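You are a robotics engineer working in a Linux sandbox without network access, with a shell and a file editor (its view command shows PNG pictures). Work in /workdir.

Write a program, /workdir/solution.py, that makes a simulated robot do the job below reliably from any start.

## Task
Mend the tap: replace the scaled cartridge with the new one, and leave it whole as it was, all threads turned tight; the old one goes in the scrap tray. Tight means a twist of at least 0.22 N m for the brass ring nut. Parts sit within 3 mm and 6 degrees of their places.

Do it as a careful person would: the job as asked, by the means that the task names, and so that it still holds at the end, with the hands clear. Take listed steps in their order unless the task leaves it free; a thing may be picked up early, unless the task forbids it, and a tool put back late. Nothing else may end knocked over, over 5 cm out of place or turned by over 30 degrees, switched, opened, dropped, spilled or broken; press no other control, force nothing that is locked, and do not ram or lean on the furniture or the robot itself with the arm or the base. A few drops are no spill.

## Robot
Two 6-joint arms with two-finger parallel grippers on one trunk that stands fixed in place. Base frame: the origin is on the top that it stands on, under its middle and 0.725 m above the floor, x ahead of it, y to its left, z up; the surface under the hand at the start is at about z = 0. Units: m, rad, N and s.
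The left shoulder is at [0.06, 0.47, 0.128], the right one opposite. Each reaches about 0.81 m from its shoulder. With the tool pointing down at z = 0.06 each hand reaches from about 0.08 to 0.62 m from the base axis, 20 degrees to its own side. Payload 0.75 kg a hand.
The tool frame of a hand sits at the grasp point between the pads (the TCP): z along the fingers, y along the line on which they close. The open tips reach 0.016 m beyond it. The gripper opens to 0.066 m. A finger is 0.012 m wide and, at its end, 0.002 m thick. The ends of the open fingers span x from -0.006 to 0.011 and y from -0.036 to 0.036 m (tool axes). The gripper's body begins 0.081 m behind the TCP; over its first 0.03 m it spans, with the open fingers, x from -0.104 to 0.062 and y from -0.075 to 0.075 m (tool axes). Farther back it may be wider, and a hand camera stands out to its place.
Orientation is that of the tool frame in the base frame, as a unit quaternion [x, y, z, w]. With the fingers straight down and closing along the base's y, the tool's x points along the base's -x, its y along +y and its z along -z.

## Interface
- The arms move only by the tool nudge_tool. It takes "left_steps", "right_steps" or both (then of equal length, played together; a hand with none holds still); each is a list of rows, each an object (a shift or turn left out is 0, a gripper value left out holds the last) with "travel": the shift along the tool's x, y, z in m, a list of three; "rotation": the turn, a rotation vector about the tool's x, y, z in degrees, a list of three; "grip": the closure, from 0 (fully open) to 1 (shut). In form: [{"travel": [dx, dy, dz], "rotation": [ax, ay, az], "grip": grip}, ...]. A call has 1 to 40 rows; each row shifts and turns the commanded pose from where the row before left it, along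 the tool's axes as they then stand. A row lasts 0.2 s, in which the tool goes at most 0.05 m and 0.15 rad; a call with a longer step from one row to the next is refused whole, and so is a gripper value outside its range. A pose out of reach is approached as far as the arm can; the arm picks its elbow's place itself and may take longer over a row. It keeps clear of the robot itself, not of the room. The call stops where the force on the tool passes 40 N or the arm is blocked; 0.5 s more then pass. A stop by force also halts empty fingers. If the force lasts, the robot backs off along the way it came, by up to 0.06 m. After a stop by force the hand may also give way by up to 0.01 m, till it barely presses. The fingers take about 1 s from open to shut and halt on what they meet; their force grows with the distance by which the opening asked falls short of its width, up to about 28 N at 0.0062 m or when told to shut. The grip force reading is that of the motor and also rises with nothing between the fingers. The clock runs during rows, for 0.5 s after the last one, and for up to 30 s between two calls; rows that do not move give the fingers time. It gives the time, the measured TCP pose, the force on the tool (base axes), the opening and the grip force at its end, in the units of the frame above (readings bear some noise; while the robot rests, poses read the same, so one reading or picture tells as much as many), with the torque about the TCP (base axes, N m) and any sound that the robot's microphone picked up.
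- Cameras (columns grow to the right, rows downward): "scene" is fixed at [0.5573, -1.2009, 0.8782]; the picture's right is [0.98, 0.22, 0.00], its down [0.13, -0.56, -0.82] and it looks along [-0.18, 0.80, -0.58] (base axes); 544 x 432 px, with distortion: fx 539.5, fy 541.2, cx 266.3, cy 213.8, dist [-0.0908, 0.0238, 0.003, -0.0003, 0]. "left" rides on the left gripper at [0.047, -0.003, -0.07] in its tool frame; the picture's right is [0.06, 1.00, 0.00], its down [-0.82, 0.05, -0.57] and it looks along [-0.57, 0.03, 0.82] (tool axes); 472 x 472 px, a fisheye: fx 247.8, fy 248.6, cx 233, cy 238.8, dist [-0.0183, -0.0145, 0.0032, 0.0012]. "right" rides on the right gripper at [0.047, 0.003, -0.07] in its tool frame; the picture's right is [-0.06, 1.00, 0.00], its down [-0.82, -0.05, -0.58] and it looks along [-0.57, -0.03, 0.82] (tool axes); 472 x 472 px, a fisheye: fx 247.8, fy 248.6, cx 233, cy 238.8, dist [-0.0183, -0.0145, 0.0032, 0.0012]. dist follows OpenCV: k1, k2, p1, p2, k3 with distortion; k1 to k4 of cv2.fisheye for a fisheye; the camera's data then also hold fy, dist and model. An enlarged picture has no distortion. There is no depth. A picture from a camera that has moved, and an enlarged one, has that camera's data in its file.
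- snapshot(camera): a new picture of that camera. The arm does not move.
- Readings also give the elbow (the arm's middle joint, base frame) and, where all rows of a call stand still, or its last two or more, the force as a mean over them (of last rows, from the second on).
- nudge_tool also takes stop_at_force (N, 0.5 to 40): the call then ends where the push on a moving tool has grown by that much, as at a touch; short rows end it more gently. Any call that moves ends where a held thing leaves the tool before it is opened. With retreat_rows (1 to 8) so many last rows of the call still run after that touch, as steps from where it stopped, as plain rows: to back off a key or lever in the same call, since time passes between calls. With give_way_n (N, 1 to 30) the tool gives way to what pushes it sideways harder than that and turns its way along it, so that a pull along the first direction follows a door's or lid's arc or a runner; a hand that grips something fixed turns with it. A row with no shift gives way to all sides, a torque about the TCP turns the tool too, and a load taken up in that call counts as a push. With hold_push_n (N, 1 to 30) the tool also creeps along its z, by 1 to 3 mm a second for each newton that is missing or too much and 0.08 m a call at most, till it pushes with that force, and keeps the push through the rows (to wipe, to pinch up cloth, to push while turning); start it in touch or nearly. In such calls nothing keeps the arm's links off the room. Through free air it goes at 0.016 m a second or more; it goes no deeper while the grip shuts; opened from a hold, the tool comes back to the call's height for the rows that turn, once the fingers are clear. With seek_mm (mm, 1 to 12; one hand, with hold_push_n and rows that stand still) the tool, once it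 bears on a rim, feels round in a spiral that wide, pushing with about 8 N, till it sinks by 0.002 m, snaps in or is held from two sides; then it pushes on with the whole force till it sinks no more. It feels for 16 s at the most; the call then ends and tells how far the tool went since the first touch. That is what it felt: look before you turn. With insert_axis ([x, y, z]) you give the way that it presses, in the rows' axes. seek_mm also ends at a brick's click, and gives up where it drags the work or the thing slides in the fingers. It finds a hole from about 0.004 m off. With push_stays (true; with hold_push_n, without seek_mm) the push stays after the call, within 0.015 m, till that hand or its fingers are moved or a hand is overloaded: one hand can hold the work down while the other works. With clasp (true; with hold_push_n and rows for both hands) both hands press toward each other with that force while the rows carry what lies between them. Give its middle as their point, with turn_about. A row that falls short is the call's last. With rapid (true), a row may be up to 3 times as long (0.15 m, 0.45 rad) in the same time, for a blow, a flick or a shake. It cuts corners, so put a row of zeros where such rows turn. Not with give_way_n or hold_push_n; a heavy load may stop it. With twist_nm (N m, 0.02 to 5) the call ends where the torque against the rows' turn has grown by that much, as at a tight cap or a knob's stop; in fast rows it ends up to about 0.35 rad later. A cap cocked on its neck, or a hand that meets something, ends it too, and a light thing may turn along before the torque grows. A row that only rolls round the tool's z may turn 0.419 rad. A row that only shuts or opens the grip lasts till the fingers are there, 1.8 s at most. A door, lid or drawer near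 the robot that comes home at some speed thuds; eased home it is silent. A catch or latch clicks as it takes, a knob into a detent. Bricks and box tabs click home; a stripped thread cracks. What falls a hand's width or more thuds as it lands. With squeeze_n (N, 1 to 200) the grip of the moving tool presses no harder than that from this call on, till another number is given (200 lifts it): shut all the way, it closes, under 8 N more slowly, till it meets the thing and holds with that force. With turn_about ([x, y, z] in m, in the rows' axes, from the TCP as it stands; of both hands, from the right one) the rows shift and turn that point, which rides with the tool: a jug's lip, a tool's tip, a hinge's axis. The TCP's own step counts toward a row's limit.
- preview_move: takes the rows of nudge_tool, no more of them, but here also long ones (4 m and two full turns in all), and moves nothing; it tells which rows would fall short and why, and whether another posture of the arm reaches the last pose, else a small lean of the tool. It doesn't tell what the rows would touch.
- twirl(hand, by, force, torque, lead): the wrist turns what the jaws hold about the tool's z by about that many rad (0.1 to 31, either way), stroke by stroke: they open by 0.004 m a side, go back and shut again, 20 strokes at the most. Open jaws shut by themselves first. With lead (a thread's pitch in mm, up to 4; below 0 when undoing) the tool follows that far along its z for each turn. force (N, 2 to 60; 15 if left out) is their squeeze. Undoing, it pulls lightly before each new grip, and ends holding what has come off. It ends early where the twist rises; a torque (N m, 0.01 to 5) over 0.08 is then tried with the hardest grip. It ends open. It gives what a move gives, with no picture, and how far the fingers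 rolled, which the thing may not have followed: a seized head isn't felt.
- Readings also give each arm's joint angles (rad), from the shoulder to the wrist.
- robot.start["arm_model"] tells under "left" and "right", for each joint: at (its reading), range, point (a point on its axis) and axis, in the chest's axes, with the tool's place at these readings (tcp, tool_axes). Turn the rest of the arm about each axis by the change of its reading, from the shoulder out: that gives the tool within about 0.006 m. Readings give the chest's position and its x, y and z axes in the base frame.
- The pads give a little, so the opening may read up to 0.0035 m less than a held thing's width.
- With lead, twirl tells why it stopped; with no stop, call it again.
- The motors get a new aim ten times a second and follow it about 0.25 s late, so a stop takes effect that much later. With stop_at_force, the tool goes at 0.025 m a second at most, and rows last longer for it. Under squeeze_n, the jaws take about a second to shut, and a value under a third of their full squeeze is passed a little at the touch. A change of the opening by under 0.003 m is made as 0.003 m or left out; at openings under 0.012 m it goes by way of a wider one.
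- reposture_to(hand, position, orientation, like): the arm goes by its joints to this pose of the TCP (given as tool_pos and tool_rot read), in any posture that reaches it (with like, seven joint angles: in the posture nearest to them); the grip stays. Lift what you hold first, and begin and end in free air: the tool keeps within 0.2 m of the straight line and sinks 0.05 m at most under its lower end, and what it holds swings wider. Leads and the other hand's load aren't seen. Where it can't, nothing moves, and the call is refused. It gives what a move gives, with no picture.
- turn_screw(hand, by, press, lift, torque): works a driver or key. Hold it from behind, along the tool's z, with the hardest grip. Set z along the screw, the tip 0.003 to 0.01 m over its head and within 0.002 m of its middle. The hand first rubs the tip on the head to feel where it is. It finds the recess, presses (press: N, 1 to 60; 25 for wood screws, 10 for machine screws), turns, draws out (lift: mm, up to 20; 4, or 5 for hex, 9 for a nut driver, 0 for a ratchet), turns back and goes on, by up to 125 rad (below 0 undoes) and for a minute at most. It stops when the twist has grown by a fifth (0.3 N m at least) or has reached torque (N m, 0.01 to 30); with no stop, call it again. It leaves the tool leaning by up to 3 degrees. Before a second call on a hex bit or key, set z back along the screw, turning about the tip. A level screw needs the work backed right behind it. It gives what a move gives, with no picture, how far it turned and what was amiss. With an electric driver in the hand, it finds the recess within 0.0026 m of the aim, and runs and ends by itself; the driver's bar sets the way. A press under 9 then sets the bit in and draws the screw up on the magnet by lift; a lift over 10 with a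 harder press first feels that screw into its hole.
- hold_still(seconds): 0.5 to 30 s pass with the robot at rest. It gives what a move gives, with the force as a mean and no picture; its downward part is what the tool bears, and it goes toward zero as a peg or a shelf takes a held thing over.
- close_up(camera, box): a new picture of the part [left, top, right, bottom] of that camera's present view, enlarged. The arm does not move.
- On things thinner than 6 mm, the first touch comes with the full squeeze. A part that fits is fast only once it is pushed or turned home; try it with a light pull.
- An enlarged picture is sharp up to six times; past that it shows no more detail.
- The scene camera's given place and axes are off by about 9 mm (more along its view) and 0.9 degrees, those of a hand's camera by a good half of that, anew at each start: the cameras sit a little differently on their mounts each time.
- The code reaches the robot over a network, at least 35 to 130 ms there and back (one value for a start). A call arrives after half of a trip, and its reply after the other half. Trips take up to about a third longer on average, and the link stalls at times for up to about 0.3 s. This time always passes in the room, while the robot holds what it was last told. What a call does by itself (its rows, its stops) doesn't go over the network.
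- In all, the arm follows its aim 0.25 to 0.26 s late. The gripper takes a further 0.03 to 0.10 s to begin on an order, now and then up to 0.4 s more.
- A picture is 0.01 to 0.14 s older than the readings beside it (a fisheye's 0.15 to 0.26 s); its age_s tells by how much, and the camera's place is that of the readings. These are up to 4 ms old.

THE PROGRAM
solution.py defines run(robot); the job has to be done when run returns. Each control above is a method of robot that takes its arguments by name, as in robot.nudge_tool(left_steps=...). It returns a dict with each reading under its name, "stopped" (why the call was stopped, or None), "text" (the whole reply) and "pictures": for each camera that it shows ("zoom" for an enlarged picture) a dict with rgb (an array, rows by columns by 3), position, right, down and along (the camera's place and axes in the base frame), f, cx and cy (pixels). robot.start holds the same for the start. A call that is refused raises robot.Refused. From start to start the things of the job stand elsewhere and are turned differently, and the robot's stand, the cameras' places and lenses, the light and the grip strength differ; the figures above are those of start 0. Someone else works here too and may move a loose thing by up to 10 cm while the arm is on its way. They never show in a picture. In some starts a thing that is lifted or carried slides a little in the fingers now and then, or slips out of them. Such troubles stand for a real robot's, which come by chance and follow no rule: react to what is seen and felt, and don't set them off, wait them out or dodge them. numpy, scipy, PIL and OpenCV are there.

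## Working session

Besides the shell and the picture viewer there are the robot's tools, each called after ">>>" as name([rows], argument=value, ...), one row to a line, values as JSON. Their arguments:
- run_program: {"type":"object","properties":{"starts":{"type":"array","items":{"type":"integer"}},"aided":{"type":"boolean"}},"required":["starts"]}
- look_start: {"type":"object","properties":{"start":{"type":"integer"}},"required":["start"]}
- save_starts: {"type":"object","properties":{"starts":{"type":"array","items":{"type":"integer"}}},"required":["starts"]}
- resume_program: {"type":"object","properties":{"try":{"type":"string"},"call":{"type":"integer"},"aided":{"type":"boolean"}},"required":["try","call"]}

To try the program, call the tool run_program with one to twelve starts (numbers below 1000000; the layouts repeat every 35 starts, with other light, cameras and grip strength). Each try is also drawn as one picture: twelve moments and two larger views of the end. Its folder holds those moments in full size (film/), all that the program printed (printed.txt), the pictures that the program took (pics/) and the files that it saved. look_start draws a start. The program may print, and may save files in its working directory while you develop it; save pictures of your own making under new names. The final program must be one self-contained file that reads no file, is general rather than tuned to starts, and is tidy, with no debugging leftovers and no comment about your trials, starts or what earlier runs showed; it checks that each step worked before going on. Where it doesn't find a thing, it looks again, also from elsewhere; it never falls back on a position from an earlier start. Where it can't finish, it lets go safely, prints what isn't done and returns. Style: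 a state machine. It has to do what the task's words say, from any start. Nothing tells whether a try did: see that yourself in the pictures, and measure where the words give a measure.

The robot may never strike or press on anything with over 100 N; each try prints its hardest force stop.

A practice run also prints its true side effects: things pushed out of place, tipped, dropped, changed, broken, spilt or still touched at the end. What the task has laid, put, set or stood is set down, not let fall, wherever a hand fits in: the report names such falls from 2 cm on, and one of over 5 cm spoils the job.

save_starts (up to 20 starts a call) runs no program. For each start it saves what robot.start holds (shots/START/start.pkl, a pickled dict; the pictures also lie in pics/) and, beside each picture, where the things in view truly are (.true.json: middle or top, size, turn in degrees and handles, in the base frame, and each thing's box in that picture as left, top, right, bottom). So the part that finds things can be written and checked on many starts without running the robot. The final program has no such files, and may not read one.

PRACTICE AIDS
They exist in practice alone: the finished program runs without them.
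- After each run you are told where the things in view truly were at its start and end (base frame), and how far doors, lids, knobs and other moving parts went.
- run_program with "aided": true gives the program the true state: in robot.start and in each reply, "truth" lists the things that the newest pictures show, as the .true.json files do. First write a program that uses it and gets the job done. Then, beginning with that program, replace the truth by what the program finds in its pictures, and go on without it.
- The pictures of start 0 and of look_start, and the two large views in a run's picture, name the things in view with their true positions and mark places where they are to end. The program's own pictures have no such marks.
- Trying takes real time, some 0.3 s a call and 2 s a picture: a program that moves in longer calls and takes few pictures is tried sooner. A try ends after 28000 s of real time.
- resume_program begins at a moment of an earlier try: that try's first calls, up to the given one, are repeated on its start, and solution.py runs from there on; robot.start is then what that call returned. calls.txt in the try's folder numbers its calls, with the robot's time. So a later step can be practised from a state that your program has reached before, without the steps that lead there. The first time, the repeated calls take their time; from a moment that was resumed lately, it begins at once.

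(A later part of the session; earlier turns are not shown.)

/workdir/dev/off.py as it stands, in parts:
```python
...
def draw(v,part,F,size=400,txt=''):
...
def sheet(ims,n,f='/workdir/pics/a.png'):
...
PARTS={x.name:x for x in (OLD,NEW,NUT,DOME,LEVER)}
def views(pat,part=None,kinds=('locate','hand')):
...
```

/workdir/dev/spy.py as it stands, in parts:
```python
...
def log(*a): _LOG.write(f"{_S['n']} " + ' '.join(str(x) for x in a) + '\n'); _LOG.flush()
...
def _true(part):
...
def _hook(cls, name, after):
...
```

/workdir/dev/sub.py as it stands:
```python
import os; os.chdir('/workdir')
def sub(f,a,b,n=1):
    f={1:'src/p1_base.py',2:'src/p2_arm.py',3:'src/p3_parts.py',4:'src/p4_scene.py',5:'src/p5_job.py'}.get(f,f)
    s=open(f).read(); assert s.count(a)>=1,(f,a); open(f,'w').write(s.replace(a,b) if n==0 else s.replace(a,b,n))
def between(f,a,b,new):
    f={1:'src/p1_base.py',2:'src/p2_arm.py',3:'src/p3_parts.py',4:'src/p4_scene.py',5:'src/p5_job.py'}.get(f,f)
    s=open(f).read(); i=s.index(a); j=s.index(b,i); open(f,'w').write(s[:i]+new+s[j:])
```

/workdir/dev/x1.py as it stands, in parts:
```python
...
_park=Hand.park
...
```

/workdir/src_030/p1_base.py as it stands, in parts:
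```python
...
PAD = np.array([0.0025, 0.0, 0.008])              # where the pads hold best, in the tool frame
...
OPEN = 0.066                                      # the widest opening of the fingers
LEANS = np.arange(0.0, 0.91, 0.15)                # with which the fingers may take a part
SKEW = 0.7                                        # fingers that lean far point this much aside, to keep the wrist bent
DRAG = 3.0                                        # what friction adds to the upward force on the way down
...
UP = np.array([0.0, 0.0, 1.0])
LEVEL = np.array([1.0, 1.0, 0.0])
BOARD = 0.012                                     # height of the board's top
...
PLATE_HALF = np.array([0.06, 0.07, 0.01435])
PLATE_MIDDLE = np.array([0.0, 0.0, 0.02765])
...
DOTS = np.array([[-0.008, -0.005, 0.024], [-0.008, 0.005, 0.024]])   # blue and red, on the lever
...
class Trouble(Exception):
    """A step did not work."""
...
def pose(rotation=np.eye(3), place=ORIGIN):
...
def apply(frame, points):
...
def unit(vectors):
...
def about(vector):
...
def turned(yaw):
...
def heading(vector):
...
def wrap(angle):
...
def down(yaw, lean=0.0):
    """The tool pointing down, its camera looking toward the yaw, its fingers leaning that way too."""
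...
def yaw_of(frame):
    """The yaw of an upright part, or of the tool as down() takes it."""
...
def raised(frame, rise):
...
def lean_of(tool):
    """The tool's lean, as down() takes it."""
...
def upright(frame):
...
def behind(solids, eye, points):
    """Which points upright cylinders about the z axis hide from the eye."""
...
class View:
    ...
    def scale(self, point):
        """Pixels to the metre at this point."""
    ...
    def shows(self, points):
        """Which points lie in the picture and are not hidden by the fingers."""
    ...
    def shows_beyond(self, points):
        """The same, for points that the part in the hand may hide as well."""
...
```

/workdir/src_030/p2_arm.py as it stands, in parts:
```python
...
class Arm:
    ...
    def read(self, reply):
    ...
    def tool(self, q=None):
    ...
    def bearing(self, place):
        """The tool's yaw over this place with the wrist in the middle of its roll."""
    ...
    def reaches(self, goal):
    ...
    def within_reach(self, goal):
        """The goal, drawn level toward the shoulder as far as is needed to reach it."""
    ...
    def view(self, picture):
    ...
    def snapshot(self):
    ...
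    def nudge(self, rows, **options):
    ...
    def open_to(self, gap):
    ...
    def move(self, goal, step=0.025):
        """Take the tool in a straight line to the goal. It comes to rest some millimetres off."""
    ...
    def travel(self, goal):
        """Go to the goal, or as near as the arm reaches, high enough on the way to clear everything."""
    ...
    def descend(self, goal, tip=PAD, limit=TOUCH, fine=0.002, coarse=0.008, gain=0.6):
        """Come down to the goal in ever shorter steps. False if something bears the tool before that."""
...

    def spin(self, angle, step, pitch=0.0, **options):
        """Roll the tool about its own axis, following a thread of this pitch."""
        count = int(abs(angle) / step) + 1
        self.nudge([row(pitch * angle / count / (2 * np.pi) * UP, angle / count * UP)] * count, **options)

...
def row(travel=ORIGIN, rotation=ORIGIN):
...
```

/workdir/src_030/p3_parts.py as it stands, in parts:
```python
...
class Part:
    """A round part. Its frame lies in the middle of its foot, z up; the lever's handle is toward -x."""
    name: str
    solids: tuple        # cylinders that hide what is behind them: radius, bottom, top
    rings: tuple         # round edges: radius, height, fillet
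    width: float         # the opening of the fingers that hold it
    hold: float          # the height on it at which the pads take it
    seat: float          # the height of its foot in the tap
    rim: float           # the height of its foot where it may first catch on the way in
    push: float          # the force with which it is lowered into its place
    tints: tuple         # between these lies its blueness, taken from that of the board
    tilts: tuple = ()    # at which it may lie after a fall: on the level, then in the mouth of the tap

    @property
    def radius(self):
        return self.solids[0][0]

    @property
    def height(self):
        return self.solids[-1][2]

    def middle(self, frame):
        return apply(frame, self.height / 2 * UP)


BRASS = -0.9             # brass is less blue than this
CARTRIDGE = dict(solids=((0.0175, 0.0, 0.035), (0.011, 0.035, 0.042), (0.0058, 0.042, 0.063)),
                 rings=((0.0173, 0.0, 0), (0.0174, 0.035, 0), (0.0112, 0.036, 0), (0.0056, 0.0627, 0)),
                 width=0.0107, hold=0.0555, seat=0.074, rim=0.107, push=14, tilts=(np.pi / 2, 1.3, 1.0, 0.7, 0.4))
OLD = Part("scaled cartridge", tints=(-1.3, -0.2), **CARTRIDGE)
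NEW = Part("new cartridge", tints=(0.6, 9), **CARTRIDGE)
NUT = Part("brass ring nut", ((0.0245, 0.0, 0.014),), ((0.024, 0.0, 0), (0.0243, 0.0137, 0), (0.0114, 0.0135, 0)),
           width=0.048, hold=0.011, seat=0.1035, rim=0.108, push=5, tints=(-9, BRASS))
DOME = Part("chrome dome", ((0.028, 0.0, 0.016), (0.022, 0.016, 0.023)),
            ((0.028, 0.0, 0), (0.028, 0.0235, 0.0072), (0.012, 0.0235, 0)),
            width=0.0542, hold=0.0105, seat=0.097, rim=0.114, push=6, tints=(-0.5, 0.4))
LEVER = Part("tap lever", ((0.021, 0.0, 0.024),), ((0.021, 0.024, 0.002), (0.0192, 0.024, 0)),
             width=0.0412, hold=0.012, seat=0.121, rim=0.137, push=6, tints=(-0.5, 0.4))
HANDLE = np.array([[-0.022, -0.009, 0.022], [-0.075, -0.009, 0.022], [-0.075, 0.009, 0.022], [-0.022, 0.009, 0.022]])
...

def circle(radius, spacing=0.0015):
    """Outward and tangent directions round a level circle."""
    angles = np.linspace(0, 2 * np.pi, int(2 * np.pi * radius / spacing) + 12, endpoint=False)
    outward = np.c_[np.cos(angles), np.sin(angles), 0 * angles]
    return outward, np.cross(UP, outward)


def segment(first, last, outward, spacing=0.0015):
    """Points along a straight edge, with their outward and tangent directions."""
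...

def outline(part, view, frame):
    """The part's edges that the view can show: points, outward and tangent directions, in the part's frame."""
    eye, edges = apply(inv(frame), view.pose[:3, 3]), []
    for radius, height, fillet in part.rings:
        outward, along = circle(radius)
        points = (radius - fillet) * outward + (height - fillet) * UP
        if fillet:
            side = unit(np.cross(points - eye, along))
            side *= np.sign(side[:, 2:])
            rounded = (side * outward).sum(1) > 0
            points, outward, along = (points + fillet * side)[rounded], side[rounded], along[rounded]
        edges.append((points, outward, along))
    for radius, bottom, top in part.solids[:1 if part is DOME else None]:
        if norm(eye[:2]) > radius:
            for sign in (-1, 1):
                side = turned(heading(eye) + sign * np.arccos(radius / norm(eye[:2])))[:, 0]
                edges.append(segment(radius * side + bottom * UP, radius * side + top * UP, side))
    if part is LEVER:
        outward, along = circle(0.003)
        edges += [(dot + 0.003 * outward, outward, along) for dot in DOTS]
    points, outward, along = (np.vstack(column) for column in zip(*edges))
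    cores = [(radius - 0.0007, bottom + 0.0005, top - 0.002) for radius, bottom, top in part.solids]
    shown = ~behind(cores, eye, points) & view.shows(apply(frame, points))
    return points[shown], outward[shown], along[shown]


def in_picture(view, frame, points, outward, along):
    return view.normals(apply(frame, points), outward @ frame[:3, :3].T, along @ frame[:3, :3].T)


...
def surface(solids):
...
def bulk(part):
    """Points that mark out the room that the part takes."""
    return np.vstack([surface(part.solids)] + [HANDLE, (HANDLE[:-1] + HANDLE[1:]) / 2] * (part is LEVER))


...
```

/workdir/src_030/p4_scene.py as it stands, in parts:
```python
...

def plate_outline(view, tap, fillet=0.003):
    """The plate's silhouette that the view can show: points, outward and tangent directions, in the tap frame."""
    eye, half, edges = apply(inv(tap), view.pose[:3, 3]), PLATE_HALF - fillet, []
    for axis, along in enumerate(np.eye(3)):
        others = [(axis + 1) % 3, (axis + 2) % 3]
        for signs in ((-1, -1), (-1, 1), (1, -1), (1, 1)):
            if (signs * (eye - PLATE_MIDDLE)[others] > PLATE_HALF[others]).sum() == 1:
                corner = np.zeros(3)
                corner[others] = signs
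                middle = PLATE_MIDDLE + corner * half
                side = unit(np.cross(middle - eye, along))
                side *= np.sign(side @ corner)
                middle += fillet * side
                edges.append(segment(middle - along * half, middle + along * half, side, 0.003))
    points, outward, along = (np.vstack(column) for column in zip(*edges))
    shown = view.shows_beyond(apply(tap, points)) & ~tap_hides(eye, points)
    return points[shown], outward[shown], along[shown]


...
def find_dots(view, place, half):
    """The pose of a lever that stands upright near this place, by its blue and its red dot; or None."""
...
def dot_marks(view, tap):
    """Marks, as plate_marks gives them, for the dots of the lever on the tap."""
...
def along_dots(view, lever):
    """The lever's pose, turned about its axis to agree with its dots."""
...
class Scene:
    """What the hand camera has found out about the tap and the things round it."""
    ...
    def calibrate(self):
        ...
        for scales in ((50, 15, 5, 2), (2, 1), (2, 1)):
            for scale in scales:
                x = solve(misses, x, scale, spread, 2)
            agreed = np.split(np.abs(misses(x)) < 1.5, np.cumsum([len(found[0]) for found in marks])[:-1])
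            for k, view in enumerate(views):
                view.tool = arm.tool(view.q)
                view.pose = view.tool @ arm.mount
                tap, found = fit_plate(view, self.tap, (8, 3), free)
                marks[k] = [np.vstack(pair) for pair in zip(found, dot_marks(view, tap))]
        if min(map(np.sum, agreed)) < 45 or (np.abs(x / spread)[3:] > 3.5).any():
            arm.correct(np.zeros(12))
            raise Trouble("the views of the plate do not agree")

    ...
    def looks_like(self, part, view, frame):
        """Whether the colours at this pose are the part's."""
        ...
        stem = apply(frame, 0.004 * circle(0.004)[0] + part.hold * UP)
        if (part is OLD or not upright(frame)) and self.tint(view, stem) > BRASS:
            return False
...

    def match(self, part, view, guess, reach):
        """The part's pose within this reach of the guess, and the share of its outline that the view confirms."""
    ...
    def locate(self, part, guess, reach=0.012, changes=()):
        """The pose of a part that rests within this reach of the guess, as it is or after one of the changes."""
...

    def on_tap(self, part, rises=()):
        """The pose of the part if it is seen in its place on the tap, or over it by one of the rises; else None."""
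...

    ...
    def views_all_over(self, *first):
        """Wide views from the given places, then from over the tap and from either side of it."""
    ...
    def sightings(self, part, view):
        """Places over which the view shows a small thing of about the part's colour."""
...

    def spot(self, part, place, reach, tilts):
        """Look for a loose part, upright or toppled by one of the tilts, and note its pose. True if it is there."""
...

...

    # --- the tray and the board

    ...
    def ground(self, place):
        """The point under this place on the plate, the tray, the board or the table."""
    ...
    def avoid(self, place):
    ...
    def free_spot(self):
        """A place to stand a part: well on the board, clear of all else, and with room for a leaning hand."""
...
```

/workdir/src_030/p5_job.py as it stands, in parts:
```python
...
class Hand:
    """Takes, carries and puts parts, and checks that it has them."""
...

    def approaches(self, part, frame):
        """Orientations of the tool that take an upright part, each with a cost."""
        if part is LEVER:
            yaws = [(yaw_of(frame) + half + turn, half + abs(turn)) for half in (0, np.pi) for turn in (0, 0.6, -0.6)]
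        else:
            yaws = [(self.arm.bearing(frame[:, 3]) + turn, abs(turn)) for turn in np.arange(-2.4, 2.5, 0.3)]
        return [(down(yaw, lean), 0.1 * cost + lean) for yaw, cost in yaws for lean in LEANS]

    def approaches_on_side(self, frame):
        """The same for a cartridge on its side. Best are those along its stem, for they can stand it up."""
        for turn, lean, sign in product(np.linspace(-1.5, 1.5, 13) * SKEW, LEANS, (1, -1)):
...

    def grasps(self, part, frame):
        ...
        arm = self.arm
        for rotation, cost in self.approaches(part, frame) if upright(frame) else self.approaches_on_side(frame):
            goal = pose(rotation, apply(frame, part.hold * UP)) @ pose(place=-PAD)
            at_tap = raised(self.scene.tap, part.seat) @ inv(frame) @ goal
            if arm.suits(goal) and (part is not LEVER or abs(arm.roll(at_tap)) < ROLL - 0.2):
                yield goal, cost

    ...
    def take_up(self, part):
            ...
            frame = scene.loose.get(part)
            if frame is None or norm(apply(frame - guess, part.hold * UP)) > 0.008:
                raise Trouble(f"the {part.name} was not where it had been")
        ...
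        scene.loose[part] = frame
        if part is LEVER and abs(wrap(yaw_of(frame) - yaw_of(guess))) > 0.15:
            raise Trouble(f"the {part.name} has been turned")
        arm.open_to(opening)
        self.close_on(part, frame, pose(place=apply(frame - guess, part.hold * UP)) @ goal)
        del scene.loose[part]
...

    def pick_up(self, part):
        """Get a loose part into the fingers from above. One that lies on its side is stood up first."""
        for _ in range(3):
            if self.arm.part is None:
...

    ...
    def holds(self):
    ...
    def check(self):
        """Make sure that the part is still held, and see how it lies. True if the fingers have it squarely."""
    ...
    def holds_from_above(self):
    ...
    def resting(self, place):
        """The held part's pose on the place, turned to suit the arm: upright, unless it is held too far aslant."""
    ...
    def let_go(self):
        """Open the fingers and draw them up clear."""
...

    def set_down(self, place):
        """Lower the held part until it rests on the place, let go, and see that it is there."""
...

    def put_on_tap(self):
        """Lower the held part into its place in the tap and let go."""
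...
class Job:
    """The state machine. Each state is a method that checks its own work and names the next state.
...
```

View /workdir/pics/a.png

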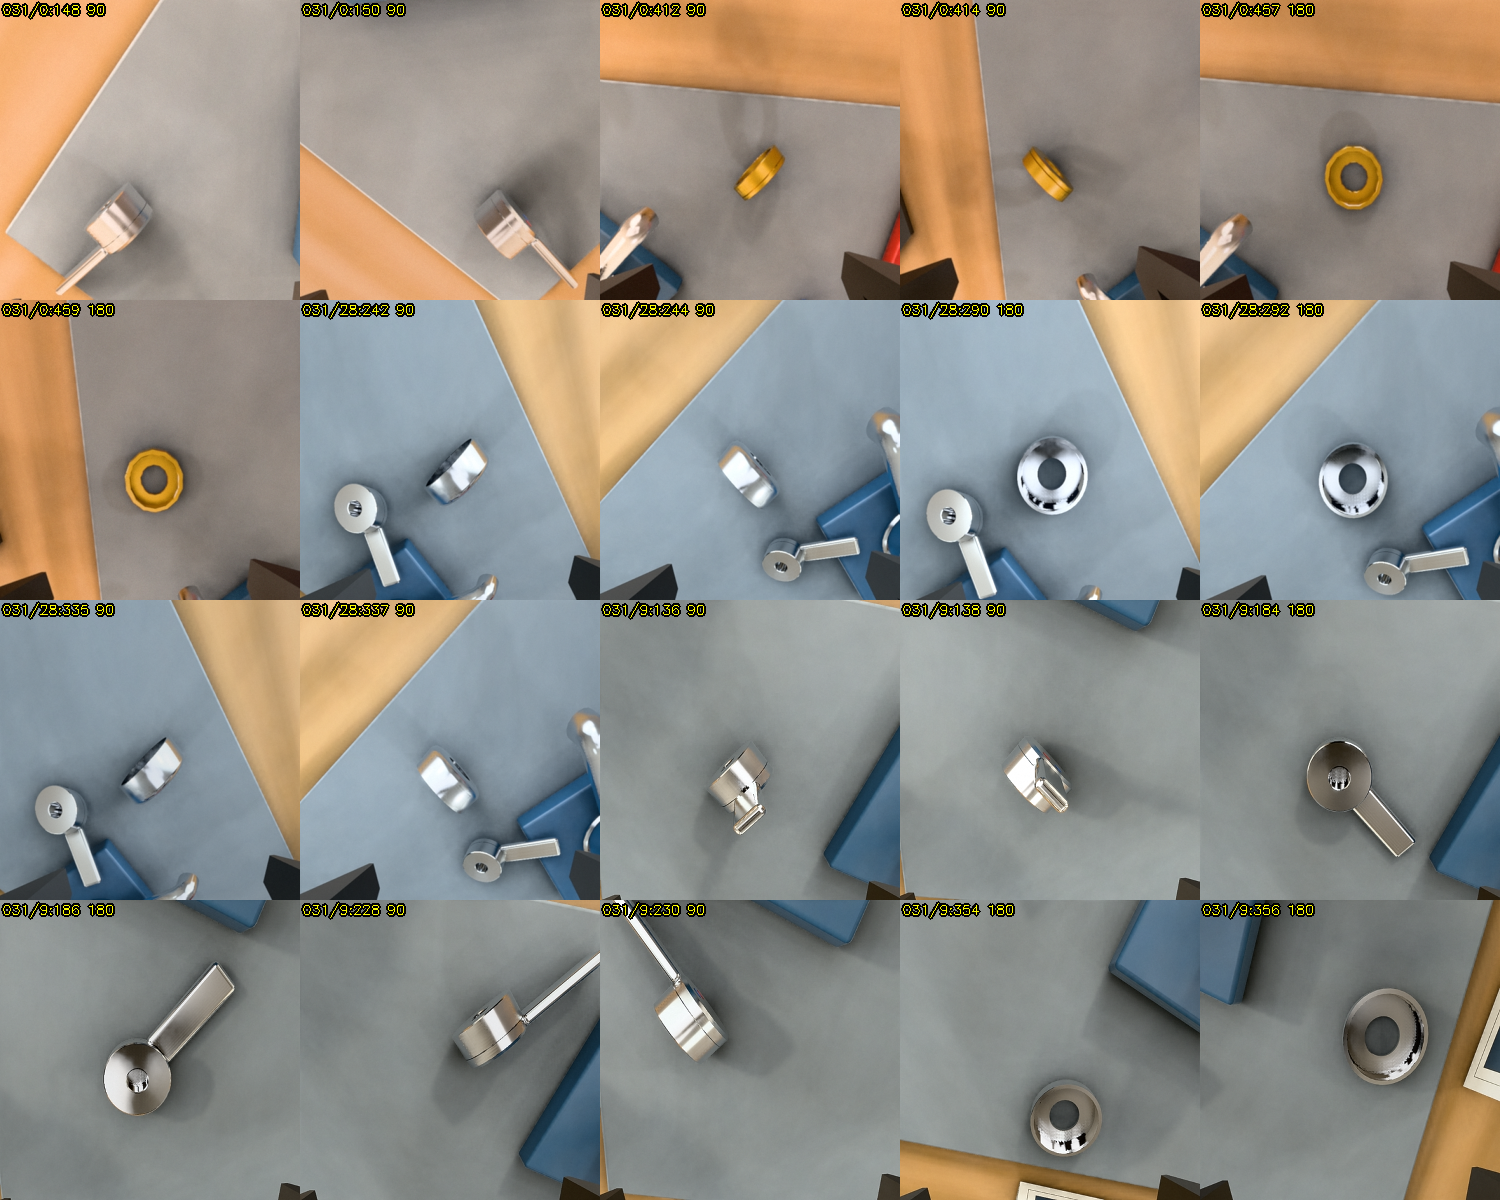

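```bash
cd /workdir && cat > /tmp/e.py <<'E'
exec(open('/workdir/dev/sub.py').read())
sub(3,'''    tilts: tuple = ()    # at which it may lie after a fall: on the level, then in the mouth of the tap
''','''    hollow: tuple = ()   # round edges that show only from below
''')
sub(3,', tilts=(np.pi / 2, 1.3, 1.0, 0.7, 0.4))',')')
sub(3,'''push=5, tints=(-9, BRASS))''','''push=5, tints=(-9, BRASS),
           hollow=((0.0202, 0.0, 0), (0.0112, 0.0125, 0)))''')
sub(3,'''rim=0.114, push=6, tints=(-0.5, 0.4))''','''rim=0.114, push=6, tints=(-0.5, 0.4),
            hollow=((0.0257, 0.0, 0), (0.012, 0.0225, 0)))''')
between(3,'''rim=0.137, push=6, tints=(-0.5, 0.4))''','def circle','''rim=0.137, push=6, tints=(-0.5, 0.4), hollow=((0.0068, 0.0, 0),))
HANDLE_MIDDLE = np.array([-0.0475, 0.0, 0.0212])
HANDLE_HALF = np.array([0.0275, 0.009, 0.0028])


def toppled(part, yaw, tilt=np.pi / 2):
    """The pose of a part whose body lies on the origin, its foot toward the yaw and its x down."""
    rotation = turned(yaw + np.pi) @ about([0.0, tilt, 0.0])
    return pose(rotation, part.radius * UP - part.solids[0][2] / 2 * rotation[:, 2])


def upturned(part, yaw):
    return pose(turned(yaw) @ about([np.pi, 0.0, 0.0]), part.height * UP)


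def falls(part):
    """The poses, other than upright, in which the part may rest on the origin."""
    sides = [toppled(part, yaw) for yaw in YAWS]
    if part is LEVER:       # it rolls over until its handle touches
        rolls = pose(turned(1.73)), pose(turned(-1.73))
        return [side @ roll for side in sides for roll in rolls] + [upturned(part, yaw) for yaw in YAWS]
    return sides + [upturned(part, 0.0)] * bool(part.hollow)


''')
sub(1,'''SKEW = 0.7 ''','''YAWS = np.arange(0.0, 2 * np.pi, 0.2)             # at which a fallen part is looked for
SKEW = 0.7 ''')
between(3,'def outline(','def in_picture','''def ring_outline(eye, radius, height, fillet):
    outward, along = circle(radius)
    points = (radius - fillet) * outward + (height - fillet) * UP
    if not fillet:
        return points, outward, along
    side = unit(np.cross(points - eye, along))
    side *= np.sign(side[:, 2:])
    rounded = (side * outward).sum(1) > 0
    return (points + fillet * side)[rounded], side[rounded], along[rounded]


def box_outline(eye, middle, half, fillet, spacing):
    """The edges that make the silhouette of a rounded box."""
    for axis, along in enumerate(np.eye(3)):
        others = [(axis + 1) % 3, (axis + 2) % 3]
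        for signs in ((-1, -1), (-1, 1), (1, -1), (1, 1)):
            if (signs * (eye - middle)[others] > half[others]).sum() == 1:
                corner = np.zeros(3)
                corner[others] = signs
                centre = middle + corner * (half - fillet)
                side = unit(np.cross(centre - eye, along))
                side *= np.sign(side @ corner)
                centre += fillet * side
                yield segment(centre - along * (half - fillet), centre + along * (half - fillet), side, spacing)


def joined(edges):
    return [np.vstack(column) for column in zip(*edges)]


def outline(part, view, frame):
    """The part's edges that the view can show: points, outward and tangent directions, in the part's frame."""
    eye = apply(inv(frame), view.pose[:3, 3])
    edges = [ring_outline(eye, *ring) for ring in part.rings]
    for radius, bottom, top in part.solids[:1 if part is DOME else None]:
        if norm(eye[:2]) > radius:
            for sign in (-1, 1):
                side = turned(heading(eye) + sign * np.arccos(radius / norm(eye[:2])))[:, 0]
                edges.append(segment(radius * side + bottom * UP, radius * side + top * UP, side))
    if part is LEVER and frame[2, 2] > 0.5:
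        outward, along = circle(0.003)
        edges += [(dot + 0.003 * outward, outward, along) for dot in DOTS]
    elif part is LEVER:
        edges += [ring_outline(eye, part.radius, 0.0, 0), *box_outline(eye, HANDLE_MIDDLE, HANDLE_HALF, 0.002, 0.0015)]
    cores = [(radius - 0.0007, bottom + 0.0005, top - 0.002) for radius, bottom, top in part.solids]
    outside = joined(edges)
    edges = [[column[~behind(cores, eye, outside[0])] for column in outside]]
    if unit(eye)[2] < -0.6:
        edges += [ring_outline(eye, *ring) for ring in part.hollow]
    points, outward, along = joined(edges)
    shown = view.shows(apply(frame, points))
    return points[shown], outward[shown], along[shown]


''')
sub(3,'''    return np.vstack([surface(part.solids)] + [HANDLE, (HANDLE[:-1] + HANDLE[1:]) / 2] * (part is LEVER))''',
'''    handle = HANDLE_MIDDLE + HANDLE_HALF * list(product((-1, 0, 1), (-1, 1), (0,)))
    return np.vstack([surface(part.solids)] + [handle] * (part is LEVER))''')
between(4,'def plate_outline','    shown = view.shows_beyond(apply(tap','''def plate_outline(view, tap):
    """The plate's silhouette that the view can show: points, outward and tangent directions, in the tap frame."""
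    eye = apply(inv(tap), view.pose[:3, 3])
    points, outward, along = joined(box_outline(eye, PLATE_MIDDLE, PLATE_HALF, 0.003, 0.003))
''')
sub(4,'marks[k] = [np.vstack(pair) for pair in zip(found, dot_marks(view, tap))]','marks[k] = joined([found, dot_marks(view, tap)])')
E
python /tmp/e.py; nproc; cat > dev/t5.py <<'E'
import sys,os
os.environ['OMP_NUM_THREADS']=os.environ['OPENBLAS_NUM_THREADS']='1'
exec(open('/workdir/dev/off.py').read()); exec(open('/workdir/src/p4_scene.py').read())
from multiprocessing import Pool
cv2.setNumThreads(0)
def scene(d):
    s=Scene.__new__(Scene); s.grey=d['grey']; s.tap=d['tap']; s.looks_like=lambda *a: True; return s
def hub(part,t):
    c=t[0].copy(); c[2]=BOARD if c[2]>(.015 if t[2] in(0,180) else .022) else 0; return c
D=[]
for part in (NUT,DOME,LEVER):
    k=0
    for d in list(views('031*',part,('shot','near','locate')))+list(views('030*',part,('locate',)))+list(views('027*',part,('locate',))):
        t=d['true']
        if t is None or t[0][2]>.05 or d.get('grey') is None: continue
        if d['kind']=='locate' and norm((d['G'][:3,3]-t[0])[:2])>.04: continue
        if part is LEVER and (t[2]<5 or (d['id'].startswith('030/5') and d['n']>160)): continue
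        if t[2]<5 and d['kind']=='locate':
            k+=1
            if k%3: continue
        d['part']=part.name; D.append(d)
def one(i):
    d=D[i]; part=PARTS[d['part']]; s=scene(d); t=d['true']; G=pose(place=hub(part,t)+[.004,-.003,0])
    R=[s.match(part,d['v'],G@c,.035 if part is LEVER else .02) for c in [pose()]+falls(part)]
    cls=lambda F: 0 if F[2,2]>.5 else 2 if F[2,2]<-.5 else 1
    sh=[max([r[1] for r in R if cls(r[0])==k]) for k in range(3)]; F=max(R,key=lambda r:r[1])[0]
    e=(apply(F,[-.027*(part is LEVER),0,part.height/2])-t[0])*1000
    return f"{d['id']} {d['kind']} {part.name[-4:]} {t[2]} {np.array(sh)} {'' if cls(F)==round(t[2]/90) else 'WRONG'} err {norm(e):.0f} sc {d['v'].scale(t[0])/1000:.1f}",F
if __name__=='__main__':
    R=Pool().map(one,range(len(D)))
    for r in R: print(r[0])
    ims=[draw(d['v'],PARTS[d['part']],r[1],300,d['id']) for d,r in zip(D,R) if d['true'][2]>5 and d['kind']!='near']
    sheet(ims[::max(1,len(ims)//15)][:20],5)
E
time python dev/t5.py
```

```text
2
031/0:374 near  nut 0 [0.72 0.26 0.41]  err 2 sc 1.4
031/0:412 shot  nut 90 [0.15 0.51 0.14]  err 4 sc 1.6
031/0:414 shot  nut 90 [0.21 0.68 0.19]  err 5 sc 1.6
031/0:419 near  nut 90 [0.27 0.56 0.25]  err 3 sc 1.5
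031/0:457 shot  nut 180 [0.63 0.43 0.69]  err 3 sc 1.6
031/0:459 shot  nut 180 [0.57 0.35 0.57] WRONG err 2 sc 1.6
031/0:463 near  nut 180 [0.72 0.43 0.8 ]  err 2 sc 3.2
031/0:502 shot  nut 90 [0.23 0.52 0.17]  err 3 sc 1.6
031/0:504 shot  nut 90 [0.23 0.72 0.17]  err 3 sc 1.6
031/0:508 near  nut 90 [0.23 0.82 0.24]  err 2 sc 3.2
031/0:545 shot  nut 0 [0.84 0.29 0.52]  err 2 sc 1.6
031/0:547 shot  nut 0 [0.73 0.32 0.42]  err 2 sc 1.6
031/28:497 near  nut 0 [0.7  0.33 0.46]  err 1 sc 1.5
031/28:535 shot  nut 90 [0.18 0.78 0.16]  err 3 sc 1.7
031/28:537 shot  nut 90 [0.11 0.59 0.1 ]  err 3 sc 1.7
031/28:542 near  nut 90 [0.27 0.59 0.29]  err 2 sc 1.5
031/28:579 shot  nut 180 [0.6  0.36 0.58] WRONG err 1 sc 1.7
031/28:581 shot  nut 180 [0.59 0.39 0.67]  err 4 sc 1.7
031/28:585 near  nut 180 [0.88 0.32 0.78] WRONG err 0 sc 2.3
031/28:621 shot  nut 90 [0.19 0.77 0.2 ]  err 3 sc 1.7
031/28:623 shot  nut 90 [0.12 0.63 0.19]  err 1 sc 1.7
031/28:627 near  nut 90 [0.23 0.67 0.23]  err 2 sc 2.3
031/9:463 locate  nut 0 [0.88 0.39 0.55]  err 1 sc 3.9
031/9:468 near  nut 0 [0.74 0.32 0.44]  err 1 sc 1.7
031/9:509 shot  nut 90 [0.14 0.77 0.17]  err 2 sc 2.3
031/9:511 shot  nut 90 [0.2  0.76 0.2 ]  err 0 sc 2.3
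031/9:516 near  nut 90 [0.34 0.64 0.2 ]  err 1 sc 1.7
031/9:555 shot  nut 180 [0.74 0.35 0.73] WRONG err 2 sc 2.3
031/9:557 shot  nut 180 [0.71 0.4  0.77]  err 3 sc 2.3
031/9:561 near  nut 180 [0.74 0.35 0.7 ] WRONG err 0 sc 2.1
031/9:598 shot  nut 90 [0.24 0.8  0.16]  err 2 sc 2.3
031/9:600 shot  nut 90 [0.24 0.8  0.19]  err 1 sc 2.3
031/9:604 near  nut 90 [0.28 0.68 0.23]  err 1 sc 2.1
031/9:640 shot  nut 0 [0.89 0.34 0.5 ]  err 2 sc 2.4
031/9:642 shot  nut 0 [0.86 0.41 0.49]  err 1 sc 2.4
030/21:268 locate  nut 0 [0.9  0.48 0.57]  err 1 sc 4.0
030/27:421 locate  nut 0 [0.92 0.42 0.52]  err 2 sc 3.5
030/28:254 locate  nut 180 [0.64 0.34 0.79]  err 2 sc 2.9
030/28:455 locate  nut 180 [0.73 0.43 0.87]  err 2 sc 3.9
030/28:503 locate  nut 180 [0.75 0.37 0.89]  err 3 sc 4.0
030/28:514 locate  nut 180 [0.62 0.47 0.83]  err 2 sc 3.7
030/28:541 locate  nut 180 [0.71 0.35 0.77]  err 4 sc 3.0
030/28:544 locate  nut 180 [0.69 0.41 0.82]  err 2 sc 3.7
030/28:593 locate  nut 180 [0.76 0.42 0.92]  err 3 sc 4.0
030/28:604 locate  nut 180 [0.66 0.43 0.83]  err 2 sc 3.6
030/28:651 locate  nut 180 [0.73 0.39 0.91]  err 3 sc 4.0
030/28:662 locate  nut 180 [0.7  0.46 0.83]  err 2 sc 3.6
030/28:712 locate  nut 180 [0.76 0.36 0.88]  err 3 sc 4.0
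030/28:723 locate  nut 180 [0.67 0.49 0.82]  err 2 sc 3.6
030/28:778 locate  nut 180 [0.76 0.37 0.9 ]  err 3 sc 4.0
027/12:262 locate  nut 0 [0.91 0.48 0.66]  err 1 sc 4.1
027/29:303 locate  nut 0 [0.82 0.43 0.55]  err 1 sc 5.3
027/5:486 locate  nut 0 [0.94 0.41 0.59]  err 1 sc 3.5
027/8:391 locate  nut 0 [0.91 0.4  0.57]  err 2 sc 4.0
031/0:242 near dome 0 [0.67 0.32 0.37]  err 2 sc 1.7
031/28:201 near dome 0 [0.73 0.27 0.23]  err 2 sc 1.5
031/28:242 shot dome 90 [0.2  0.51 0.18]  err 3 sc 1.7
031/28:244 shot dome 90 [0.15 0.53 0.15]  err 7 sc 1.7
031/28:249 near dome 90 [0.27 0.72 0.36]  err 1 sc 1.5
031/28:290 shot dome 180 [0.35 0.35 0.68]  err 1 sc 1.7
031/28:292 shot dome 180 [0.33 0.44 0.78]  err 1 sc 1.7
031/28:296 near dome 180 [0.53 0.33 0.83]  err 1 sc 2.7
031/28:335 shot dome 90 [0.21 0.49 0.2 ]  err 5 sc 1.7
031/28:337 shot dome 90 [0.15 0.56 0.18]  err 3 sc 1.7
031/28:341 near dome 90 [0.24 0.65 0.22]  err 3 sc 2.7
031/28:378 shot dome 0 [0.6  0.43 0.41]  err 1 sc 1.7
031/28:380 shot dome 0 [0.56 0.43 0.43]  err 1 sc 1.7
031/9:309 locate dome 0 [0.74 0.5  0.47]  err 1 sc 3.3
031/9:314 near dome 0 [0.56 0.35 0.54]  err 2 sc 1.7
031/9:354 shot dome 180 [0.35 0.44 0.77]  err 2 sc 1.8
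031/9:356 shot dome 180 [0.49 0.42 0.77]  err 2 sc 2.0
030/21:161 locate dome 0 [0.81 0.56 0.65]  err 1 sc 3.4
030/27:593 locate dome 0 [0.77 0.43 0.54]  err 2 sc 2.9
030/8:589 locate dome 0 [0.77 0.4  0.46]  err 2 sc 3.0
027/21:714 locate dome 0 [0.76 0.5  0.5 ]  err 1 sc 3.2
027/5:201 locate dome 0 [0.77 0.45 0.58]  err 2 sc 3.1
027/5:744 locate dome 0 [0.79 0.43 0.53]  err 2 sc 3.0
027/9:234 locate dome 0 [0.72 0.45 0.41]  err 1 sc 4.1
031/0:148 shot ever 90 [0.22 0.54 0.29]  err 52 sc 2.1
031/0:150 shot ever 90 [0.19 0.53 0.31]  err 2 sc 2.1
031/0:155 near ever 90 [0.13 0.63 0.31]  err 4 sc 1.5
031/28:132 shot ever 154 [0.28 0.43 0.51]  err 17 sc 1.6
031/28:134 shot ever 154 [0.3  0.33 0.38]  err 21 sc 1.7
031/9:184 shot ever 180 [0.57 0.46 0.79]  err 2 sc 2.1
031/9:186 shot ever 180 [0.49 0.42 0.74]  err 4 sc 2.2
031/9:190 near ever 180 [0.3  0.37 0.74]  err 3 sc 2.1
031/9:228 shot ever 90 [0.28 0.45 0.25]  err 5 sc 2.1
031/9:230 shot ever 90 [0.18 0.65 0.27]  err 1 sc 2.2
031/9:234 near ever 90 [0.   0.86 0.36]  err 14 sc 1.8
030/5:83 locate ever 180 [0.2  0.41 0.58]  err 35 sc 1.3
030/5:87 locate ever 180 [0.49 0.45 0.76]  err 44 sc 2.1
030/5:91 locate ever 180 [0.28 0.46 0.61]  err 1 sc 1.3
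030/5:108 locate ever 180 [0.37 0.3  0.46]  err 3 sc 1.1
030/5:111 locate ever 180 [0.28 0.62 0.71]  err 15 sc 1.8
030/5:115 locate ever 180 [0.36 0.46 0.8 ]  err 31 sc 1.9
030/5:125 locate ever 180 [0.28 0.28 0.53]  err 13 sc 1.1
030/5:127 locate ever 180 [0.31 0.34 0.53]  err 13 sc 1.2
030/5:148 locate ever 180 [0.47 0.48 0.66]  err 6 sc 1.4
030/5:151 locate ever 180 [0.47 0.47 0.67]  err 4 sc 1.4
030/5:154 locate ever 180 [0.25 0.47 0.61]  err 2 sc 1.3
real	1m37.781s
user	2m50.931s
sys	0m1.625s
```

View /workdir/pics/a.png

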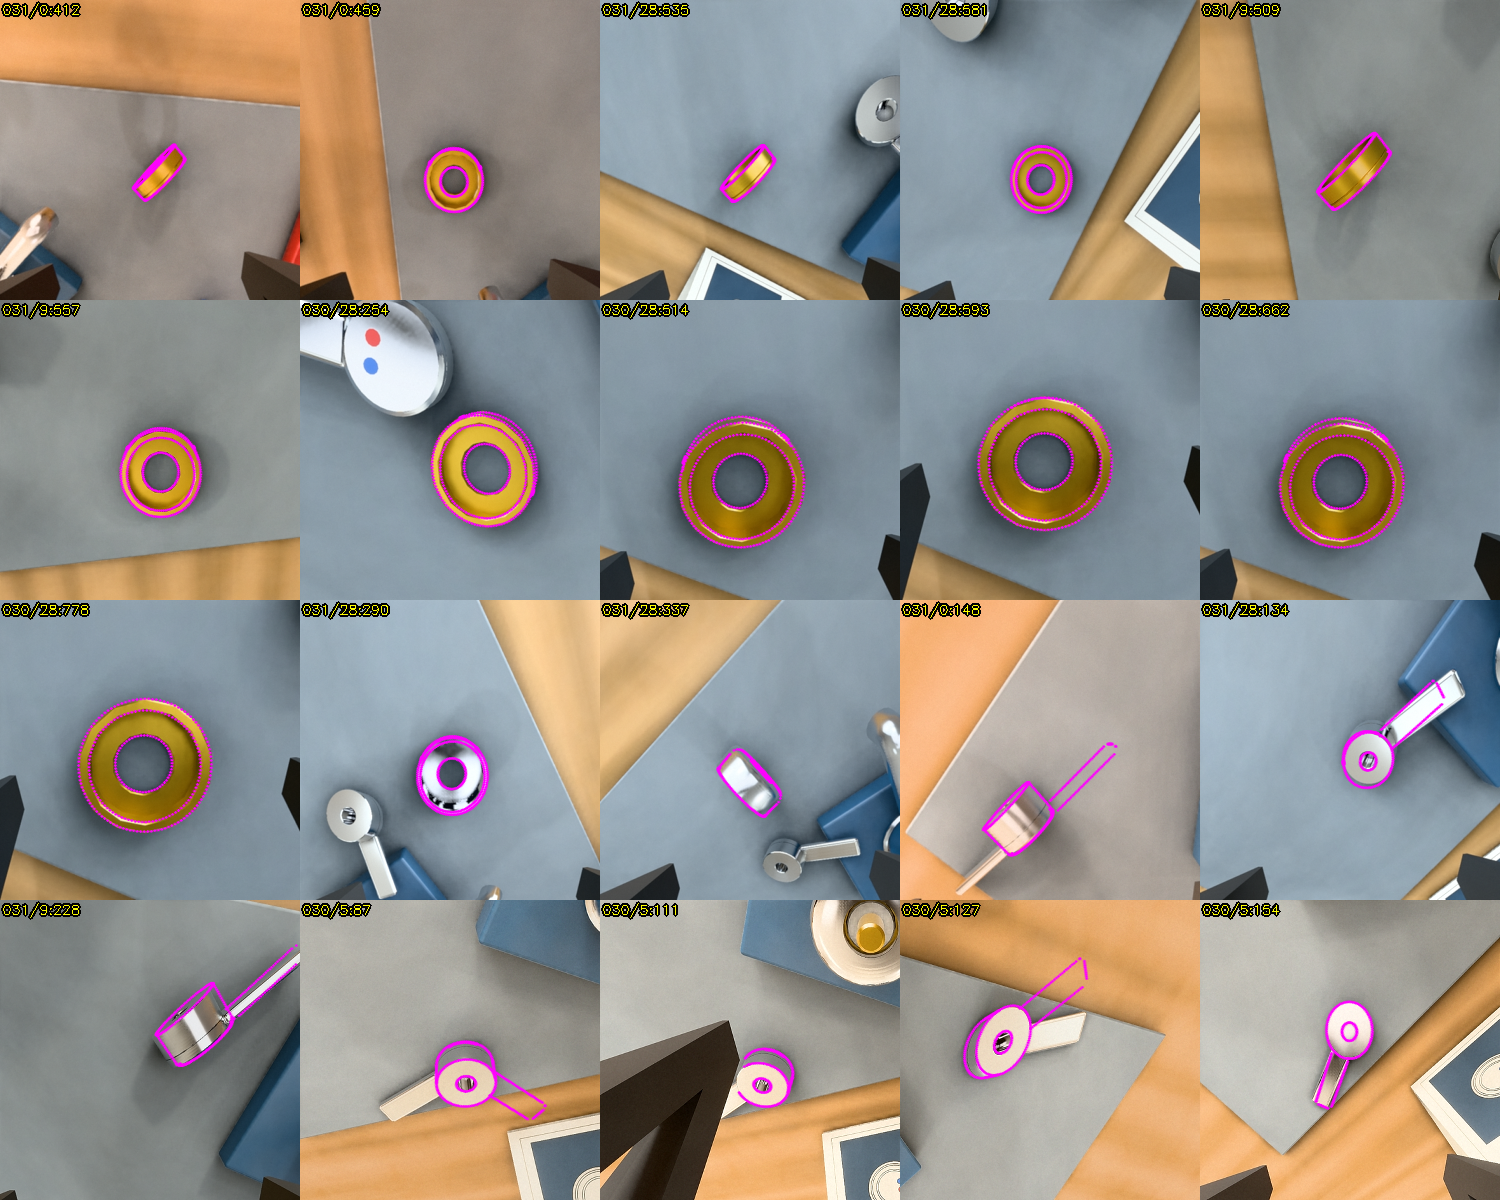

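```bash
cd /workdir && cat > /tmp/e.py <<'E'
exec(open('/workdir/dev/sub.py').read())
sub(1,'''YAWS = ''','''SWING = (0.9, 0.9 - np.pi / 2)                    # the two leans between which a part gets a quarter turn
YAWS = ''')
sub(3,'''        return apply(frame, self.height / 2 * UP)
''','''        return apply(frame, self.height / 2 * UP)

    def pads(self, frame):
        """Where the pads take it as it rests."""
        return apply(frame, (self.hold if upright(frame) or self in CARTRIDGES else self.height / 3) * UP)
''')
sub(3,'''NUT = Part(''','''CARTRIDGES = OLD, NEW
NUT = Part(''')
sub(3,'''[upturned(part, 0.0)] * bool(part.hollow)''','''[upturned(part, 0.0)] * (part not in CARTRIDGES)''')
sub(4,'''        if part is LEVER:
            blue, red = view.sample''','''        if part is LEVER and upright(frame):
            blue, red = view.sample''')
sub(4,'if (part is OLD or not upright(frame)) and self.tint','if (part is OLD or part is NEW and not upright(frame)) and self.tint')
between(4,'''        if part is LEVER:
            guess, reach = find_dots''','    def on_tap','''        guesses = [guess @ change for change in changes]
        if part is not LEVER or not upright(guess):
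            guesses.append(guess)
        elif (dots := find_dots(view, guess[:3, 3], reach + 0.02)) is not None:
            guesses, reach = [dots], 0.001
        matches = [self.match(part, view, frame, reach) for frame in guesses]
        frame, share = max(matches, key=lambda pair: pair[1], default=(guess, 0.0))
        if share < (0.35 if part in CARTRIDGES and not upright(frame) else 0.5):
            return None
        return along_dots(view, frame) if part is LEVER and upright(frame) else frame

''')
between(4,'    def spot(self','    # --- the tray and the board','''    def spot(self, part, place, changes):
        """Look for a loose part that stands at the place or has fallen over there, and note its pose if it is seen."""
        frame = self.locate(part, pose(place=place), 0.035 if part is LEVER else 0.02, changes)
        if frame is None or any(norm(part.middle(frame) - other.middle(its)) < 0.03
                                for other, its in self.loose.items() if other is not part):
            return False
        self.loose[part] = frame
        return True

    def spot_part(self, part, view):
        """Look closely at each sighting of the part in the present view. True if one of them is the part."""
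        return any(self.spot(part, place, falls(part)) for place in self.sightings(part, view))

    def confirm(self, part):
        """Go over to a part that was seen from afar, and see how it lies. False if it is not there."""
        arm, place = self.arm, self.ground(part.middle(self.loose.pop(part)))
        for roll in (0.0, 1.2):
            arm.travel(pose(down(arm.bearing(place) - roll), [*place[:2], 0.175]) @ pose(place=[0.04, 0, 0]))
            if self.spot(part, place, falls(part)):
                return True
        return False

    def spot_on_tap(self, part):
        """Whether the part is in its place. A cartridge may also be part way in, or lie in the mouth of the tap."""
        frame = self.on_tap(part, np.arange(0.01, 0.031, 0.005) if part in CARTRIDGES else ())
        if frame is not None:
            self.fitted[part] = frame[2, 3]
            return True
        tilted = [toppled(part, yaw, tilt) for yaw in YAWS for tilt in (0.4, 0.7, 1.0, 1.3, np.pi / 2)]
        return part in CARTRIDGES and self.spot(part, apply(self.tap, (part.rim - 0.005) * UP), tilted)

    def search(self, part):
        """Find a part that is not where it was thought to be: round there first, then all over."""
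        self.unseen.add(part)
        self.fitted.pop(part, None)
        last = [self.loose.pop(part)[:3, 3]] if part in self.loose else []
        near_tap = all(norm(place[:2] - self.tap[:2, 3]) < 0.05 for place in last)
        if not (near_tap and self.spot_on_tap(part)
                or any(self.spot_part(part, view) and self.confirm(part) for view in self.views_all_over(*last))):
            raise Trouble(f"the {part.name} was not found")
        self.unseen.remove(part)

''')
between(5,'    def approaches(self','        else:\n            yaws = [(self.arm.bearing','''    def approaches(self, part, frame):
        """Orientations of the tool that take a part across its width, each with a cost."""
        if part in CARTRIDGES and not upright(frame):
            return self.approaches_to_stem(frame)
        if abs(frame[2, 2]) < 0.5:
            yaws = [(heading(frame[:, 2]) + half, 0) for half in (0, np.pi)]
        elif part is LEVER:
            turns = (0, 0.6, -0.6) if upright(frame) else (0,)
            yaws = [(yaw_of(frame) + half + turn, half + abs(turn)) for half in (0, np.pi) for turn in turns]
''')
sub(5,'def approaches_on_side','def approaches_to_stem')
sub(5,'''self.approaches(part, frame) if upright(frame) else self.approaches_on_side(frame):
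            goal = pose(rotation, apply(frame, part.hold * UP)) @''','''self.approaches(part, frame):
            goal = pose(rotation, part.pads(frame)) @''')
sub(5,'(part is not LEVER or abs(arm.roll(at_tap))','(part is not LEVER or not upright(frame) or abs(arm.roll(at_tap))')
sub(5,'norm(apply(frame - guess, part.hold * UP)) > 0.008:','norm(part.pads(frame) - part.pads(guess)) > 0.008:')
sub(5,'''        if part is LEVER and abs(wrap(yaw_of(frame) - yaw_of(guess))) > 0.15:
''','''        change = norm(frame - guess, axis=0)
        if change[2] > 0.4 or part is LEVER and change[0] > 0.15:
''')
sub(5,'pose(place=apply(frame - guess, part.hold * UP)) @ goal','pose(place=part.pads(frame) - part.pads(guess)) @ goal')
sub(5,'''One that lies on its side is stood up first."""
        for _ in range(3):''','''One that has fallen over is stood up first."""
        for _ in range(4):''')
between(5,'    def set_down','    def put_on_tap','''    def lower(self, rest):
        """From high over it, lower the held part to about this pose, until it rests. Gives its pose then."""
        arm, place = self.arm, rest[:3, 3]
        goal = rest @ inv(arm.grasp)
        for _ in range(8):
            if not arm.reaches(raised(goal, 0.04)):
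                goal = pose(about(-0.06 * goal[:3, 1]), place) @ pose(place=-place) @ goal
        arm.move(arm.within_reach(raised(goal, 0.07)))
        arm.descend(raised(goal, -0.02), arm.grasp[:3, 3], coarse=0.005)
        foot = self.foot()
        if foot[2] > place[2] + 0.012 or not self.holds():
            self.scene.avoid(place)
            raise Trouble(f"the {arm.part.name} could not be set down")
        return pose(rest[:3, :3], [*foot[:2], place[2]])

    def set_down(self, place):
        """Lower the held part until it rests on the place, let go, and see that it is there."""
        arm, scene, part = self.arm, self.scene, self.arm.part
        arm.travel(raised(self.resting(place) @ inv(arm.grasp), 0.075))
        self.check()
        scene.loose[part] = self.lower(self.resting(place))
        self.let_go()
        frame = scene.locate(part, scene.loose[part])
        if frame is None:
            scene.search(part)
        else:
            scene.loose[part] = frame

    def lower_leaning(self, place, lean):
        """Rest the held part on the place, whichever way up it is with the fingers at this lean."""
        arm = self.arm
        frame = pose(down(arm.bearing(place) + SKEW, lean), place) @ pose(place=-PAD) @ arm.grasp
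        rest = raised(frame, place[2] - apply(frame, surface(arm.part.solids))[:, 2].min())
        arm.travel(raised(rest @ inv(arm.grasp), 0.075))
        return self.lower(rest)

    def turn_over(self, place):
        """Right the held nut, dome or lever by quarter turns, and leave it on the place.

        For each one it is pressed on the board while the fingers swing round it, then lifted and swung back.
        The lever goes from its side onto its top, and from there with its handle over the top."""
        arm, part = self.arm, self.arm.part
        frame = arm.tool() @ arm.grasp
        rising = frame[:3, :3] @ ([-1, 0, -1] if part is LEVER else UP)
        first, last = SWING if rising[:2] @ arm.tool()[:2, 0] > 0 else SWING[::-1]
        rest = self.lower_leaning(place, lean_of(arm.tool()))
        for _ in range(1 - round(frame[2, 2])):
            arm.swing(first)
            arm.grasp = inv(arm.tool()) @ rest
            rest = self.lower_leaning(place, last)
        self.scene.loose[part] = rest
        self.let_go()
        self.scene.search(part)

    def park(self):
        """Put the held part, if any, on a free place of the board."""
        if self.arm.part is not None:
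            put = self.set_down if self.arm.part in CARTRIDGES or self.holds_from_above() else self.turn_over
            put(self.scene.free_spot())

''')
sub(2,'''    def spin(self''','''    def swing(self, lean):
        """Swing the tool about its pads to this lean, pressing down all the while."""
        start = self.tool()
        for angle in np.linspace(lean_of(start), lean, 14):
            pads = apply(start, PAD) * LEVEL + (apply(self.tool(), PAD)[2] + (self.borne - 11) / 2000) * UP
            self.move(pose(down(yaw_of(start), angle), pads) @ pose(place=-PAD))

    def spin(self''')
E
python /tmp/e.py; cat > dev/f3.py <<'E'
# test: drop lever, dome, nut in a random attitude from ~10 cm, recover, repeat
_rng=np.random.default_rng(); _park=Hand.park; _left={LEVER:2,DOME:2,NUT:2}
def _toss(job):
    a,s=job.arm,job.scene; p=s.free_spot(); lean=_rng.uniform(1.6,1.9)
    a.travel(pose(down(a.bearing(p)+1.3,.5),[*p[:2],.22])); a.move(pose(down(a.bearing(p)+1.3,lean),[*p[:2],.2]))
    part=a.part; a.open_to(OPEN); a.nudge([row()]*3); a.open_to(0.); log('=== DROP',part.name)
    a.move(pose(down(a.bearing(p)+1.3,0),[*p[:2],.22])); raise Trouble('injected')
def _wrap(name,part):
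    f=getattr(Job,name)
    def g(self):
        _S['toss']=part in self.scene.fitted; nxt=f(self)
        self.hand.pick_up(part); log('=== HELD',part.name)
        if _left[part]: _left[part]-=1; _toss(self)
        self.hand.park(); return nxt
    g.__name__=name; setattr(Job,name,g)
def _pk(self):
    part=self.arm.part
    if part and _S.pop('toss',0): _left[part]-=1; _toss(_S['job'])
    _park(self)
Hand.park=_pk
for n,p in (('take_lever_off',LEVER),('take_dome_off',DOME),('take_nut_off',NUT)): _wrap(n,p)
Job.scrap_old_cartridge=lambda self: None
def _sw(self,r,lean):
    F=np.array([d['r']['right_ft_force'] for d in _S['trace'][-14:]]); self.snapshot(); t=_true(self.part)
    log(' swing',round(lean,2),'fz',F[:,2].min(),F[:,2].max(),'side',round(norm(F[:,:2],axis=1).max()),'gap',self.gap,'true tilt',t and t[2])
_hook(Arm,'swing',_sw)
E
tools/mk dev/f3.py
```

```text
(no output)
```

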